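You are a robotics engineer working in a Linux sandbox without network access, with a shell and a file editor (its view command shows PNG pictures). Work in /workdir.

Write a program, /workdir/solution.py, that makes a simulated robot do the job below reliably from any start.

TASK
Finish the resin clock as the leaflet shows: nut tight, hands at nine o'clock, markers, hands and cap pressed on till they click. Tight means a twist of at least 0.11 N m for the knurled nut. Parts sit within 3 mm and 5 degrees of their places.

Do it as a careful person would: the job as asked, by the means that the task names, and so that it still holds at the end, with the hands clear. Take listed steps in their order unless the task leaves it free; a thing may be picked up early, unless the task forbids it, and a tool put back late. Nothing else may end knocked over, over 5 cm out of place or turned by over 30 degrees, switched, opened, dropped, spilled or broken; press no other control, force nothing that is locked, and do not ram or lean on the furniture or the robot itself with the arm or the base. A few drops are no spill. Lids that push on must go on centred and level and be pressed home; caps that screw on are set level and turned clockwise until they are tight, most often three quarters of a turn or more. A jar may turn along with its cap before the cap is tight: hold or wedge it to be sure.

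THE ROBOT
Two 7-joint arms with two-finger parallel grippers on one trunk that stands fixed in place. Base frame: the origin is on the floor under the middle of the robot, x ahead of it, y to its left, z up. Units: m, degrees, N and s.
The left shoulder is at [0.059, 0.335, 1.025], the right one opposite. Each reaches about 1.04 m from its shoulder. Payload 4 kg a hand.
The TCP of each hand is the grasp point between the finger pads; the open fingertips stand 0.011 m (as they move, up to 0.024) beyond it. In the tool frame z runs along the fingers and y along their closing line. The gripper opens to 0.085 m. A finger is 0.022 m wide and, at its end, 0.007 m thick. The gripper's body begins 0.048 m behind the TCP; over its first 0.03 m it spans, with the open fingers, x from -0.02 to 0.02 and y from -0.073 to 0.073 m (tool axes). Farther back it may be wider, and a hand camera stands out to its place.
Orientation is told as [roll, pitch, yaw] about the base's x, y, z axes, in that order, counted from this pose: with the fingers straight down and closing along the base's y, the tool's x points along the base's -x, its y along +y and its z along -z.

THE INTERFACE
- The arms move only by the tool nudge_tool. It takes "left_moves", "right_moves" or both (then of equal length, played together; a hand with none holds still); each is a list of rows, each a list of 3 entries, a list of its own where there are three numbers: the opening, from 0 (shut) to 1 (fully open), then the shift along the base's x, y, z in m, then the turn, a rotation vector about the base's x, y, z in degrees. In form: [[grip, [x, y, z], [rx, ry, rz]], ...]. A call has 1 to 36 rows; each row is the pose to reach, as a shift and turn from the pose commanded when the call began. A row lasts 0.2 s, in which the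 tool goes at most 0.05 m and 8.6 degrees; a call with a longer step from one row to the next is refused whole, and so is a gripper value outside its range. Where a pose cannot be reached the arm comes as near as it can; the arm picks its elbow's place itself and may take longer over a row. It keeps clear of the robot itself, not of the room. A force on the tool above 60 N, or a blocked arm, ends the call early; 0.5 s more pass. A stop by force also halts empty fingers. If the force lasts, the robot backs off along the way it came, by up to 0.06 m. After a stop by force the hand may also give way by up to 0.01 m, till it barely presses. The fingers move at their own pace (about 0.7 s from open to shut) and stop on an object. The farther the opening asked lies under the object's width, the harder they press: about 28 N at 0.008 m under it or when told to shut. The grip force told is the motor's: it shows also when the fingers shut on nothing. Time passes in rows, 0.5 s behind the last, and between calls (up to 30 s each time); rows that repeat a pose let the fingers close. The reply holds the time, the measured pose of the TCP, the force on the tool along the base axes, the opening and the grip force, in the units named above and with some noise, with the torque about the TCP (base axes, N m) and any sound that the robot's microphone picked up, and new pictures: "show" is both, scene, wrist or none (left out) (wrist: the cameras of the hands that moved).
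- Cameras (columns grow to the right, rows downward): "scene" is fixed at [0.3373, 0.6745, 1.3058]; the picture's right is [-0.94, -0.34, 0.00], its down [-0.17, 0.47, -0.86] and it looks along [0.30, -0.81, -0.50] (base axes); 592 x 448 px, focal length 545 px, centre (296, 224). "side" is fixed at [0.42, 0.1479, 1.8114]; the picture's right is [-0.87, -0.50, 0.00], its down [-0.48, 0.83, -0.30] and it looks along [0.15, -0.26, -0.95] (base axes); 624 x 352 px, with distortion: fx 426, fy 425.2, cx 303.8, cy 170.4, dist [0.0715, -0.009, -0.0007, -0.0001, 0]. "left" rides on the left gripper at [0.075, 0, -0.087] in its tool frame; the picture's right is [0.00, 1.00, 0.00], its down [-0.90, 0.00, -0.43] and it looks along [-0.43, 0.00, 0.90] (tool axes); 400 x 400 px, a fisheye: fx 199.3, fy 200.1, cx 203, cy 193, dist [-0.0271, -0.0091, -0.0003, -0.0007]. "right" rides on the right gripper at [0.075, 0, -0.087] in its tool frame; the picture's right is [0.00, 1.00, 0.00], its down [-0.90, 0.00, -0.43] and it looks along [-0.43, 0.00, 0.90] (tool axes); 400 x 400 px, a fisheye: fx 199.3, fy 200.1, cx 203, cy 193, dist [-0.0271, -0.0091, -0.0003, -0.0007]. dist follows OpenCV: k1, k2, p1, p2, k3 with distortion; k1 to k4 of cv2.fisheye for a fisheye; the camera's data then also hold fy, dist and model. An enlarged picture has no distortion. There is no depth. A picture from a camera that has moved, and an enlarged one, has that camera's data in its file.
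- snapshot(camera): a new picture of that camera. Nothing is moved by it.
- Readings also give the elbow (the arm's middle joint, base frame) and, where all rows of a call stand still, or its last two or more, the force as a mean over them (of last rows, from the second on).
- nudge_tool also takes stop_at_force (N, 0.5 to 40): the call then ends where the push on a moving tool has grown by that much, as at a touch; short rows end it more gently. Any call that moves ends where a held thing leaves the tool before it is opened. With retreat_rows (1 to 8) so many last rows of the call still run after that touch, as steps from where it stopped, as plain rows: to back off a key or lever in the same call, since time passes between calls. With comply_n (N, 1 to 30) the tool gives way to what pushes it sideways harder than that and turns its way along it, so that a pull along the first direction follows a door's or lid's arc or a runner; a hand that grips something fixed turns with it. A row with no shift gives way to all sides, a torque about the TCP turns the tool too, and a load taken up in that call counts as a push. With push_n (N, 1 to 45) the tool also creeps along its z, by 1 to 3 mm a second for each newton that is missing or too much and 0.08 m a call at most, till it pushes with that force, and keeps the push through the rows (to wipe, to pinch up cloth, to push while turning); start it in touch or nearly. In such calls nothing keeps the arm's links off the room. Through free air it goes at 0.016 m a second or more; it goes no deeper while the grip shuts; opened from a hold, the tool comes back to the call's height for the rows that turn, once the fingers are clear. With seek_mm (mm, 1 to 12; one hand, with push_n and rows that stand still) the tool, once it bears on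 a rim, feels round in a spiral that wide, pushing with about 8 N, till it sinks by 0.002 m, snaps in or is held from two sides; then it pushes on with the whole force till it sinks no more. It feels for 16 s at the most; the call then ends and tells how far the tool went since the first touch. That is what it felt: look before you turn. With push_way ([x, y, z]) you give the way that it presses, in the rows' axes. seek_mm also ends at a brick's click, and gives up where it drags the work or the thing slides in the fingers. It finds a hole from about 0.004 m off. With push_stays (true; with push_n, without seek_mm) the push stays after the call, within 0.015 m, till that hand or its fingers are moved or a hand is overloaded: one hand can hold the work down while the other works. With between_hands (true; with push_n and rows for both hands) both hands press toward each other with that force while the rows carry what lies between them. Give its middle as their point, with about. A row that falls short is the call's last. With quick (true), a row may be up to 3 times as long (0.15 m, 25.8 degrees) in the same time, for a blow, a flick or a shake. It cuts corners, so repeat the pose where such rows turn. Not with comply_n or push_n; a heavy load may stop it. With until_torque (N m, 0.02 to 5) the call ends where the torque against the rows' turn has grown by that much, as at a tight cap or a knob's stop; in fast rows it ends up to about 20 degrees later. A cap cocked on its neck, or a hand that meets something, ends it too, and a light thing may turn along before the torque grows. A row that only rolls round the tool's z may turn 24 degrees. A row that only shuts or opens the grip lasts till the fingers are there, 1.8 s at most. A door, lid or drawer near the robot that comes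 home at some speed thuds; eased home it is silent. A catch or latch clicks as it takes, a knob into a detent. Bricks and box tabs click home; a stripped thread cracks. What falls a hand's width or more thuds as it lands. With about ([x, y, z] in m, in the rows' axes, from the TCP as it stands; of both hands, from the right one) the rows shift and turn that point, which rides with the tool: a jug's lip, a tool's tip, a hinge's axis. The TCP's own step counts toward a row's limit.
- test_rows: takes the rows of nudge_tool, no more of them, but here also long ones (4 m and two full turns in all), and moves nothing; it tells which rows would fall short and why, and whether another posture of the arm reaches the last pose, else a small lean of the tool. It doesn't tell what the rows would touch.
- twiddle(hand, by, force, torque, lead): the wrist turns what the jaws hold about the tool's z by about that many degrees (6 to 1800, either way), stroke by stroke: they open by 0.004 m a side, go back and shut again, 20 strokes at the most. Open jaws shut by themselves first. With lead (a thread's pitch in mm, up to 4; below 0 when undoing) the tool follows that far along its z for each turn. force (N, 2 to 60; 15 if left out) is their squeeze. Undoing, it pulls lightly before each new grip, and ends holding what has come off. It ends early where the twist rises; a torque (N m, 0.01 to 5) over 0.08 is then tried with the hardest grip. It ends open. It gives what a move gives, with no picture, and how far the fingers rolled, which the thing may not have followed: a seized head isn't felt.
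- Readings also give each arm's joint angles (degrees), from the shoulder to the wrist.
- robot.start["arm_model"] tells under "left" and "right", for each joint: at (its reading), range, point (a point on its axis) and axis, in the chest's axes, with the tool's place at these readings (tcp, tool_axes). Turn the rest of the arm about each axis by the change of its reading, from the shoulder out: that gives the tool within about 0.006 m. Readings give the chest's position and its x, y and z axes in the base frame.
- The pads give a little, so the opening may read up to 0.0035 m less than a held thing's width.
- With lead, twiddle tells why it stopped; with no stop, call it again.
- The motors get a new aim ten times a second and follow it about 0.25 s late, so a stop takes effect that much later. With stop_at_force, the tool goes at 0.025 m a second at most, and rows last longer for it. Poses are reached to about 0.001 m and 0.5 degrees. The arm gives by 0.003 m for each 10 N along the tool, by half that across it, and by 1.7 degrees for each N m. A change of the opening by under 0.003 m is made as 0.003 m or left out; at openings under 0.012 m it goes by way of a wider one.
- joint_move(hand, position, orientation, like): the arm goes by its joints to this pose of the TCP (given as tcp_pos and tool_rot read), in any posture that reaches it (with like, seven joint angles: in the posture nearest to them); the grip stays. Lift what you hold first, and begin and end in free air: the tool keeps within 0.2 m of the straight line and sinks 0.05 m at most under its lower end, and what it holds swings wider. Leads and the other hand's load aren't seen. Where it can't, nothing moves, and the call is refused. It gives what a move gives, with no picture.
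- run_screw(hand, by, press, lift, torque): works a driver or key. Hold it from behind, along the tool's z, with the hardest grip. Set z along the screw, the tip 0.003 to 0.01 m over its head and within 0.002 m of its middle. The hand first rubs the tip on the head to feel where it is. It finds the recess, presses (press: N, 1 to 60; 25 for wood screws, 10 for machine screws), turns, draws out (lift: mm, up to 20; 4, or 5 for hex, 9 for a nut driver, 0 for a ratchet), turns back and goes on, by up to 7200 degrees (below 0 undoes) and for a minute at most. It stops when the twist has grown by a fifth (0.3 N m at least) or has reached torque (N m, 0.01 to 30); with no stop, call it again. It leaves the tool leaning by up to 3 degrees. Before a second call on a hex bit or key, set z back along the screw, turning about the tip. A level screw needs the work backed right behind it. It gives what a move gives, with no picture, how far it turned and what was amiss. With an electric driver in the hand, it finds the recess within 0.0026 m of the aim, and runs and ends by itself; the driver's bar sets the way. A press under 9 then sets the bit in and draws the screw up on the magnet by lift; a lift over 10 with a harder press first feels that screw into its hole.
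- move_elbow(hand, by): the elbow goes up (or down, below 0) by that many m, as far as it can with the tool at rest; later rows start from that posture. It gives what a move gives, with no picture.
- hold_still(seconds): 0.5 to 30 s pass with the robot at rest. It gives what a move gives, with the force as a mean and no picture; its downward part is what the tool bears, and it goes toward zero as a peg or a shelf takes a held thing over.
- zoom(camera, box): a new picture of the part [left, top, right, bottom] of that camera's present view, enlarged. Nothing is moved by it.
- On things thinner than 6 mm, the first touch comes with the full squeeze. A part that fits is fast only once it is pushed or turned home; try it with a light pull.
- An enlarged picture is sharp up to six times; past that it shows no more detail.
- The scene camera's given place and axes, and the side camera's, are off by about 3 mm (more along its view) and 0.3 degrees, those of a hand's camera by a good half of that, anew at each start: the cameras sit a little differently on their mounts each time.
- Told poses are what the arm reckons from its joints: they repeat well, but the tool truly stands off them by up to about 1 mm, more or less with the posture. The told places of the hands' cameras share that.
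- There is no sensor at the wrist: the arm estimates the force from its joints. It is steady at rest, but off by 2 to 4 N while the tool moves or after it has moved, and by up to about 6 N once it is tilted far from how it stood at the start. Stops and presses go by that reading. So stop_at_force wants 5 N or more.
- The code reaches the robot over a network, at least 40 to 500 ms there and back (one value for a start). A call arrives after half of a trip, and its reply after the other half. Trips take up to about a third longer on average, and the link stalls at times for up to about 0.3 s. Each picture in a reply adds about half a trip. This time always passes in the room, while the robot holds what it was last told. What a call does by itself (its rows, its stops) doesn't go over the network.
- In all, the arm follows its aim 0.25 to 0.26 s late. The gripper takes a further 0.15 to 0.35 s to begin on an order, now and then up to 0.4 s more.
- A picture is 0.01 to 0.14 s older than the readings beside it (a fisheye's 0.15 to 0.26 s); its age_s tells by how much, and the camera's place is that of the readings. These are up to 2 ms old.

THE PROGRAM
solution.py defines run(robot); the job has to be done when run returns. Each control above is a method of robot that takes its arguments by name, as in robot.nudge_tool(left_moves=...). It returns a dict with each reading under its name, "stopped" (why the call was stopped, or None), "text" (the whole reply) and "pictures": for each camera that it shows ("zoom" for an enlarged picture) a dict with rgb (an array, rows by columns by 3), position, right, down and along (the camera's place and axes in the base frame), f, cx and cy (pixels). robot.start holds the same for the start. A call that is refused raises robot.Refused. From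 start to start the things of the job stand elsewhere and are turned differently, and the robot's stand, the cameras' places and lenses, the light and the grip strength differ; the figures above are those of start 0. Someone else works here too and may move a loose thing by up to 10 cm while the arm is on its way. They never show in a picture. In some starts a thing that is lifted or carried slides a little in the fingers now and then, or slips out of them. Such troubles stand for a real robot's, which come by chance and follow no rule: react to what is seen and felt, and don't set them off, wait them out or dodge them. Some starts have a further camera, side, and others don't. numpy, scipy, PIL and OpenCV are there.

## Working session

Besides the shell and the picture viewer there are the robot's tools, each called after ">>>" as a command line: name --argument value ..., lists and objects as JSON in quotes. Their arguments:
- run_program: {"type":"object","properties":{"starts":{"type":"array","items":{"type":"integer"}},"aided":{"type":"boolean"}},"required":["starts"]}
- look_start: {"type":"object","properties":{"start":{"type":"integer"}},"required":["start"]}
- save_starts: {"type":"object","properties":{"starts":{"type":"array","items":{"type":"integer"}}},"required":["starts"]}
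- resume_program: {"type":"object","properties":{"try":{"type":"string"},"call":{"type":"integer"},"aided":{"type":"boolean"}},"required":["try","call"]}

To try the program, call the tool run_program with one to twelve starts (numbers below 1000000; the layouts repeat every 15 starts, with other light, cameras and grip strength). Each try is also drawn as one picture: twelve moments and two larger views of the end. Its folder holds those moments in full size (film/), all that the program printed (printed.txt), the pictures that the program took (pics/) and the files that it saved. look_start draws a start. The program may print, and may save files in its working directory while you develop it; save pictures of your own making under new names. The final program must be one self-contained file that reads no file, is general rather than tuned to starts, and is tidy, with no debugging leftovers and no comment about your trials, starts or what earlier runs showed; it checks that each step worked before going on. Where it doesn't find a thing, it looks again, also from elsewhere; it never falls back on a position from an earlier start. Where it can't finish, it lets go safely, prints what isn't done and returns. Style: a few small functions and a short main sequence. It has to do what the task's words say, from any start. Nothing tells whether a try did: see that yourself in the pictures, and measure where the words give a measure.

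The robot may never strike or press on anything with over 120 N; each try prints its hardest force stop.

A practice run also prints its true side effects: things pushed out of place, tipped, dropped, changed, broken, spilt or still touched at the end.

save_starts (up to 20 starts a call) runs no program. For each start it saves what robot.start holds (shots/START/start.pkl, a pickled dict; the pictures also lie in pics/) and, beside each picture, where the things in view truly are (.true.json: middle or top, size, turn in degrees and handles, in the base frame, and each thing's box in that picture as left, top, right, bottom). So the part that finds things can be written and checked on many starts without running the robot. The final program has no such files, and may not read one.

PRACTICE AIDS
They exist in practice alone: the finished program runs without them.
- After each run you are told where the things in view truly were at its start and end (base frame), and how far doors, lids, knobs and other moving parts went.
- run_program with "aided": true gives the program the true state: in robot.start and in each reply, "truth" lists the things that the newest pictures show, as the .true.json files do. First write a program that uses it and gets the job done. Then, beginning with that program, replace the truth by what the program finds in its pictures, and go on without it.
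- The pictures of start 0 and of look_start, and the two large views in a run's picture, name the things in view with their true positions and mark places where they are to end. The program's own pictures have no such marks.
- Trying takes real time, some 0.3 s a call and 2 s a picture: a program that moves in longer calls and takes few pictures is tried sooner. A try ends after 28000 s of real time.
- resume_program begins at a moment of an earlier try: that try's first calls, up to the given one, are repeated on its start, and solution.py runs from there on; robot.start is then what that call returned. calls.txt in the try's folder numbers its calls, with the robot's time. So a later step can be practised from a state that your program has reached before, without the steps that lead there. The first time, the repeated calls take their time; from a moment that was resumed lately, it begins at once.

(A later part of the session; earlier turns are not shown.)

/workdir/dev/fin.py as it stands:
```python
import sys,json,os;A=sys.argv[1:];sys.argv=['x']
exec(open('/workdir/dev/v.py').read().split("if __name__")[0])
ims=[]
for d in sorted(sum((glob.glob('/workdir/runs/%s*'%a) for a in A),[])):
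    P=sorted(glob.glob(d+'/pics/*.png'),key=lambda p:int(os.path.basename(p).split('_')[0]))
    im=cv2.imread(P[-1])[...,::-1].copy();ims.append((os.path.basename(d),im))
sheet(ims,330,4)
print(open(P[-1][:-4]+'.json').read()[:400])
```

View /workdir/pics/a.png

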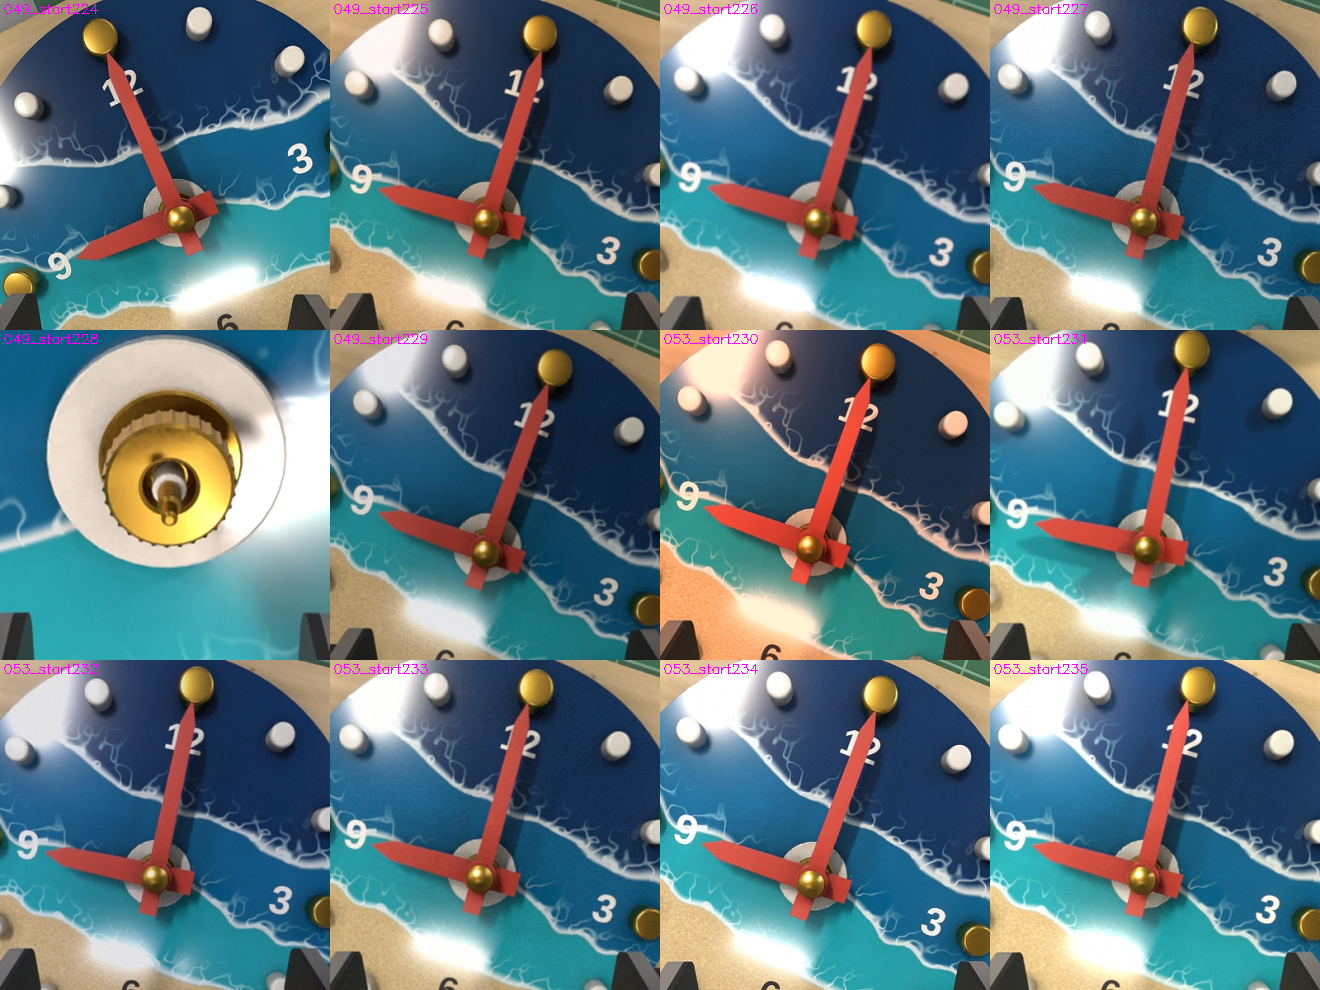

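View /workdir/runs/053_start230/film.png

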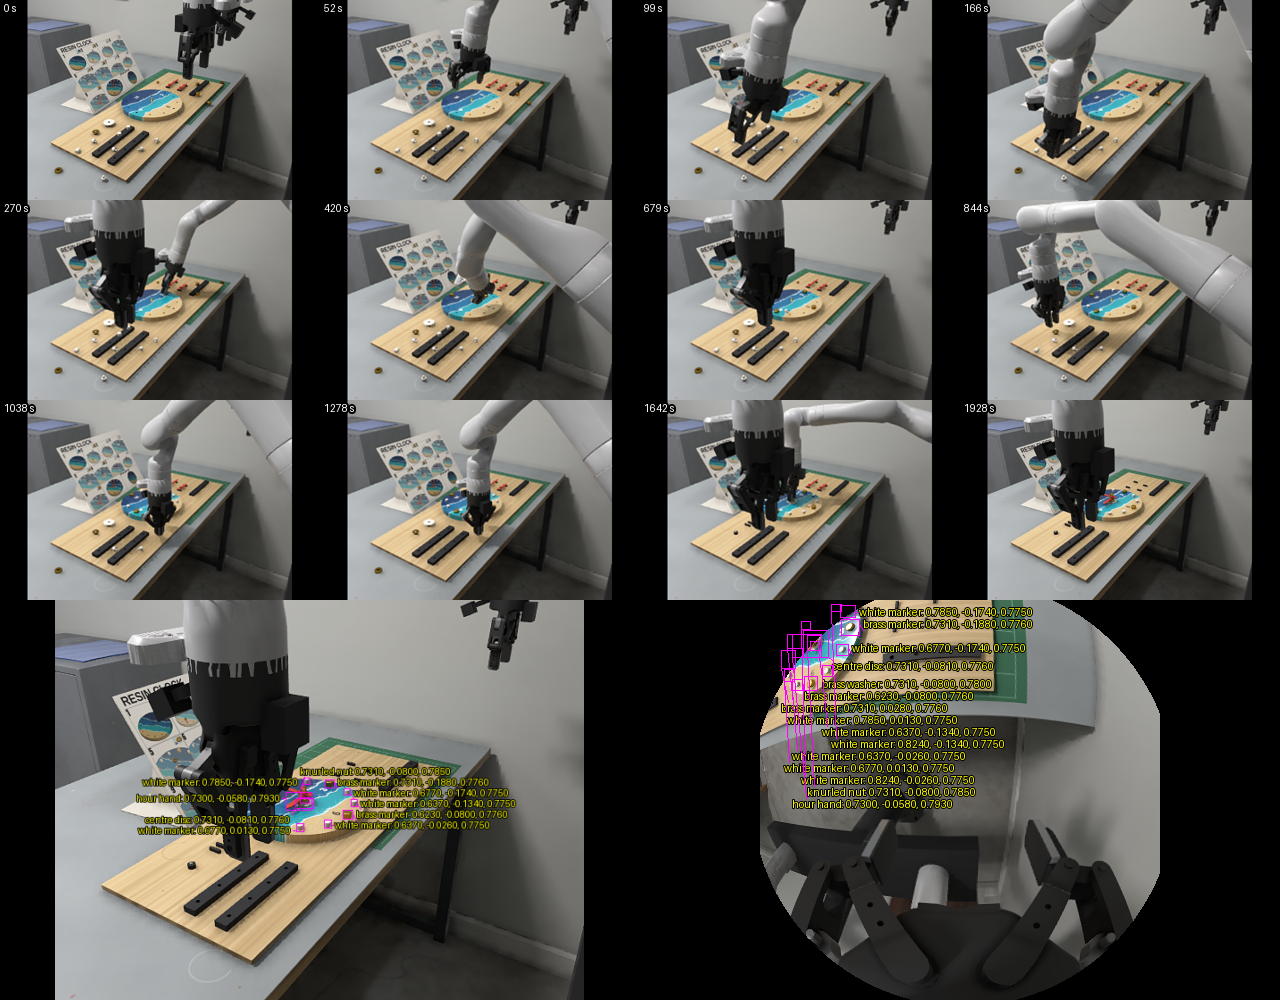

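>>> run_program --starts '[236,237,239,243]'

```text
start 236: the program ran to its end; ended at 2218 s after 1177 calls; force stops 0; side effects: none; picture: runs/054_start236/film.png
truly, at the start (base frame, m): centre disc middle [0.785, 0.08, 0.762], turned -90.0 degrees; brass washer middle [0.785, 0.15, 0.761], turned -90.0 degrees; brass marker middle [0.589, -0.567, 0.75], turned -117.0 degrees; brass marker middle [0.63, -0.435, 0.766], turned -90.0 degrees; brass marker middle [0.583, -0.395, 0.762], turned 111.0 degrees; brass marker middle [0.554, -0.299, 0.762], turned -50.0 degrees; white marker middle [0.695, 0.075, 0.765], turned -90.0 degrees; white marker middle [0.695, 0.125, 0.765], turned -90.0 degrees; white marker middle [0.695, 0.175, 0.765], turned -90.0 degrees; white marker middle [0.657, 0.316, 0.749], turned 148.0 degrees; white marker middle [0.594, 0.074, 0.759], turned 160.0 degrees; white marker middle [0.534, 0.113, 0.747], turned -83.0 degrees; white marker middle [0.54, 0.191, 0.749], turned 53.0 degrees; white marker middle [0.654, 0.193, 0.759], turned 19.0 degrees; knurled nut middle [0.736, 0.213, 0.756], turned -151.0 degrees; hour hand middle [0.705, -0.374, 0.763], turned 90.0 degrees
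truly, at the end (base frame, m): centre disc middle [0.731, -0.129, 0.776], turned -107.0 degrees; brass washer middle [0.73, -0.13, 0.78], turned -126.0 degrees; brass marker middle [0.622, -0.13, 0.776], turned 77.0 degrees; brass marker middle [0.838, -0.129, 0.776], turned -66.0 degrees; brass marker middle [0.73, -0.022, 0.776], turned 178.0 degrees; brass marker middle [0.731, -0.238, 0.776], turned -29.0 degrees; white marker middle [0.784, -0.036, 0.775], turned -95.0 degrees; white marker middle [0.637, -0.076, 0.775], turned -107.0 degrees; white marker middle [0.676, -0.036, 0.775], turned -107.0 degrees; white marker middle [0.677, -0.223, 0.775], turned 24.0 degrees; white marker middle [0.824, -0.183, 0.775], turned -119.0 degrees; white marker middle [0.637, -0.184, 0.775], turned 168.0 degrees; white marker middle [0.785, -0.223, 0.775], turned 44.0 degrees; white marker middle [0.824, -0.075, 0.775], turned 131.0 degrees; knurled nut middle [0.73, -0.13, 0.785], turned 159.0 degrees; hour hand middle [0.73, -0.108, 0.793], turned -89.0 degrees
brass marker: stopped in row 4 (right hand): the held thing left the tool; the commanded pose is now the measured one; trying again
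brass marker: the brass marker does not go on; trying again
white marker: the white marker does not go on; trying again
white marker: stopped in row 3 (right hand): the held thing left the tool; the commanded pose is now the measured one; trying again
white marker: stopped in row 13 (left hand): the held thing left the tool; the commanded pose is now the measured one; trying again
The clock is finished.

start 237: the program ran to its end; ended at 1563 s after 824 calls; force stops 0; side effects: none; picture: runs/054_start237/film.png
truly, at the start (base frame, m): centre disc middle [0.785, 0.13, 0.762], turned -90.0 degrees; brass washer middle [0.785, 0.2, 0.761], turned -90.0 degrees; brass marker middle [0.633, -0.466, 0.762], turned 2.0 degrees; brass marker middle [0.593, -0.357, 0.762], turned -165.0 degrees; brass marker middle [0.591, -0.314, 0.762], turned -114.0 degrees; brass marker middle [0.629, -0.246, 0.762], turned 2.0 degrees; white marker middle [0.695, 0.125, 0.765], turned -90.0 degrees; white marker middle [0.657, 0.163, 0.759], turned -49.0 degrees; white marker middle [0.695, 0.225, 0.765], turned -90.0 degrees; white marker middle [0.744, 0.242, 0.759], turned -126.0 degrees; white marker middle [0.61, 0.073, 0.759], turned -69.0 degrees; white marker middle [0.599, 0.156, 0.759], turned -44.0 degrees; white marker middle [0.63, 0.225, 0.765], turned -90.0 degrees; white marker middle [0.577, 0.241, 0.759], turned -99.0 degrees; knurled nut middle [0.686, 0.361, 0.744], turned 85.0 degrees; hour hand middle [0.705, -0.324, 0.763], turned 90.0 degrees
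truly, at the end (base frame, m): centre disc middle [0.731, -0.08, 0.776], turned -104.0 degrees; brass washer middle [0.73, -0.08, 0.78], turned -122.0 degrees; brass marker middle [0.622, -0.08, 0.776], turned 105.0 degrees; brass marker middle [0.838, -0.08, 0.776], turned -145.0 degrees; brass marker middle [0.73, -0.188, 0.776], turned -103.0 degrees; brass marker middle [0.73, 0.028, 0.776], turned -130.0 degrees; white marker middle [0.637, -0.026, 0.775], turned -104.0 degrees; white marker middle [0.824, -0.026, 0.775], turned 163.0 degrees; white marker middle [0.676, 0.014, 0.775], turned -108.0 degrees; white marker middle [0.637, -0.134, 0.775], turned 104.0 degrees; white marker middle [0.676, -0.173, 0.775], turned 111.0 degrees; white marker middle [0.824, -0.134, 0.775], turned 111.0 degrees; white marker middle [0.784, 0.014, 0.775], turned -103.0 degrees; white marker middle [0.784, -0.173, 0.775], turned 92.0 degrees; knurled nut middle [0.73, -0.08, 0.785], turned 35.0 degrees; hour hand middle [0.731, -0.058, 0.793], turned -90.0 degrees
brass marker: stopped in row 6 (right hand): the held thing left the tool; the commanded pose is now the measured one; trying again
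The clock is finished.

start 239: the program ran to its end; ended at 1625 s after 863 calls; force stops 0; side effects: none; picture: runs/054_start239/film.png
truly, at the start (base frame, m): centre disc middle [0.785, 0.23, 0.762], turned -90.0 degrees; brass washer middle [0.785, 0.3, 0.761], turned -90.0 degrees; brass marker middle [0.581, -0.376, 0.762], turned 81.0 degrees; brass marker middle [0.556, -0.305, 0.762], turned -159.0 degrees; brass marker middle [0.606, -0.252, 0.762], turned 6.0 degrees; brass marker middle [0.575, -0.197, 0.762], turned -169.0 degrees; white marker middle [0.695, 0.225, 0.765], turned -90.0 degrees; white marker middle [0.695, 0.275, 0.765], turned -90.0 degrees; white marker middle [0.695, 0.325, 0.765], turned -90.0 degrees; white marker middle [0.671, 0.392, 0.759], turned -117.0 degrees; white marker middle [0.536, 0.164, 0.747], turned -173.0 degrees; white marker middle [0.579, 0.304, 0.759], turned -57.0 degrees; white marker middle [0.63, 0.325, 0.765], turned -90.0 degrees; white marker middle [0.616, 0.446, 0.749], turned 49.0 degrees; knurled nut middle [0.734, 0.344, 0.756], turned -39.0 degrees; hour hand middle [0.705, -0.224, 0.763], turned 90.0 degrees
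truly, at the end (base frame, m): centre disc middle [0.731, 0.019, 0.776], turned -107.0 degrees; brass washer middle [0.731, 0.02, 0.78], turned -118.0 degrees; brass marker middle [0.622, 0.021, 0.776], turned 116.0 degrees; brass marker middle [0.729, -0.088, 0.776], turned -143.0 degrees; brass marker middle [0.731, 0.128, 0.776], turned 44.0 degrees; brass marker middle [0.838, 0.019, 0.776], turned -161.0 degrees; white marker middle [0.637, 0.075, 0.775], turned -106.0 degrees; white marker middle [0.677, 0.114, 0.775], turned -105.0 degrees; white marker middle [0.824, 0.073, 0.775], turned -108.0 degrees; white marker middle [0.823, -0.035, 0.775], turned 118.0 degrees; white marker middle [0.675, -0.073, 0.775], turned -110.0 degrees; white marker middle [0.783, -0.074, 0.775], turned 125.0 degrees; white marker middle [0.785, 0.113, 0.775], turned -106.0 degrees; white marker middle [0.636, -0.033, 0.775], turned -22.0 degrees; knurled nut middle [0.73, 0.02, 0.785], turned -75.0 degrees; hour hand middle [0.731, 0.042, 0.793], turned -90.0 degrees
white marker: the white marker has moved; trying again
cap: stopped in row 5 (right hand): the held thing left the tool; the commanded pose is now the measured one; trying again
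The clock is finished.

start 243: the program ran to its end; ended at 2026 s after 903 calls; force stops 0; side effects: none; picture: runs/054_start243/film.png
truly, at the start (base frame, m): centre disc middle [0.785, 0.23, 0.762], turned -90.0 degrees; brass washer middle [0.785, 0.3, 0.761], turned -90.0 degrees; brass marker middle [0.655, -0.402, 0.75], turned -29.0 degrees; brass marker middle [0.589, -0.351, 0.762], turned -151.0 degrees; brass marker middle [0.601, -0.237, 0.762], turned 92.0 degrees; brass marker middle [0.574, -0.148, 0.762], turned -21.0 degrees; white marker middle [0.695, 0.225, 0.765], turned -90.0 degrees; white marker middle [0.695, 0.275, 0.765], turned -90.0 degrees; white marker middle [0.737, 0.294, 0.759], turned -168.0 degrees; white marker middle [0.654, 0.431, 0.747], turned 46.0 degrees; white marker middle [0.536, 0.235, 0.749], turned 99.0 degrees; white marker middle [0.591, 0.258, 0.759], turned -52.0 degrees; white marker middle [0.564, 0.302, 0.759], turned -54.0 degrees; white marker middle [0.606, 0.398, 0.759], turned -102.0 degrees; knurled nut middle [0.789, 0.443, 0.744], turned 14.0 degrees; hour hand middle [0.705, -0.224, 0.763], turned 90.0 degrees
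truly, at the end (base frame, m): centre disc middle [0.728, 0.019, 0.776], turned -105.0 degrees; brass washer middle [0.728, 0.02, 0.78], turned -118.0 degrees; brass marker middle [0.836, 0.022, 0.776], turned 63.0 degrees; brass marker middle [0.731, -0.088, 0.776], turned -128.0 degrees; brass marker middle [0.62, 0.017, 0.776], turned 125.0 degrees; brass marker middle [0.726, 0.128, 0.776], turned -108.0 degrees; white marker middle [0.821, 0.076, 0.775], turned -98.0 degrees; white marker middle [0.781, 0.114, 0.775], turned -101.0 degrees; white marker middle [0.636, -0.036, 0.775], turned 88.0 degrees; white marker middle [0.673, 0.112, 0.775], turned 78.0 degrees; white marker middle [0.634, 0.072, 0.775], turned 27.0 degrees; white marker middle [0.823, -0.032, 0.775], turned 86.0 degrees; white marker middle [0.784, -0.073, 0.775], turned 91.0 degrees; white marker middle [0.676, -0.075, 0.775], turned 94.0 degrees; knurled nut middle [0.728, 0.02, 0.785], turned 143.0 degrees; hour hand middle [0.729, 0.042, 0.793], turned -90.0 degrees
brass marker: the brass marker has moved; trying again
The clock is finished.
```

```bash
cd /workdir; python3 dev/fin.py 054 >/dev/null; cmp solution.py dev/final_v2.py && echo same; for s in 053_start23{0,1,2,3,4,5} 054_start{236,237,239,243}; do echo $s left:$(grep -c "left the tool" runs/$s/printed.txt) moved:$(grep -c "has moved" runs/$s/printed.txt) other:$(grep -c -E "does not" runs/$s/printed.txt); done
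```

```text
same
053_start230 left:2 moved:1 other:1
053_start231 left:0 moved:0 other:0
053_start232 left:0 moved:1 other:0
053_start233 left:0 moved:0 other:0
053_start234 left:0 moved:0 other:0
053_start235 left:1 moved:0 other:0
054_start236 left:3 moved:0 other:2
054_start237 left:1 moved:0 other:0
054_start239 left:1 moved:1 other:0
054_start243 left:0 moved:1 other:0
```

View /workdir/pics/a.png

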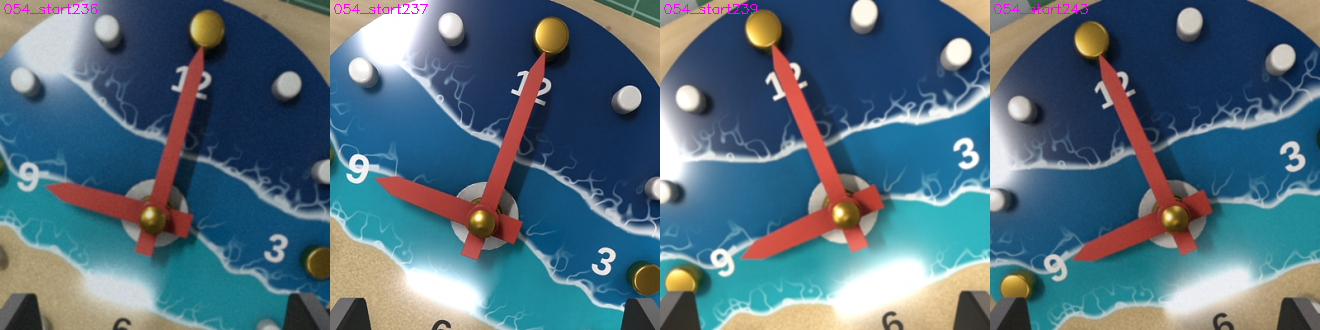

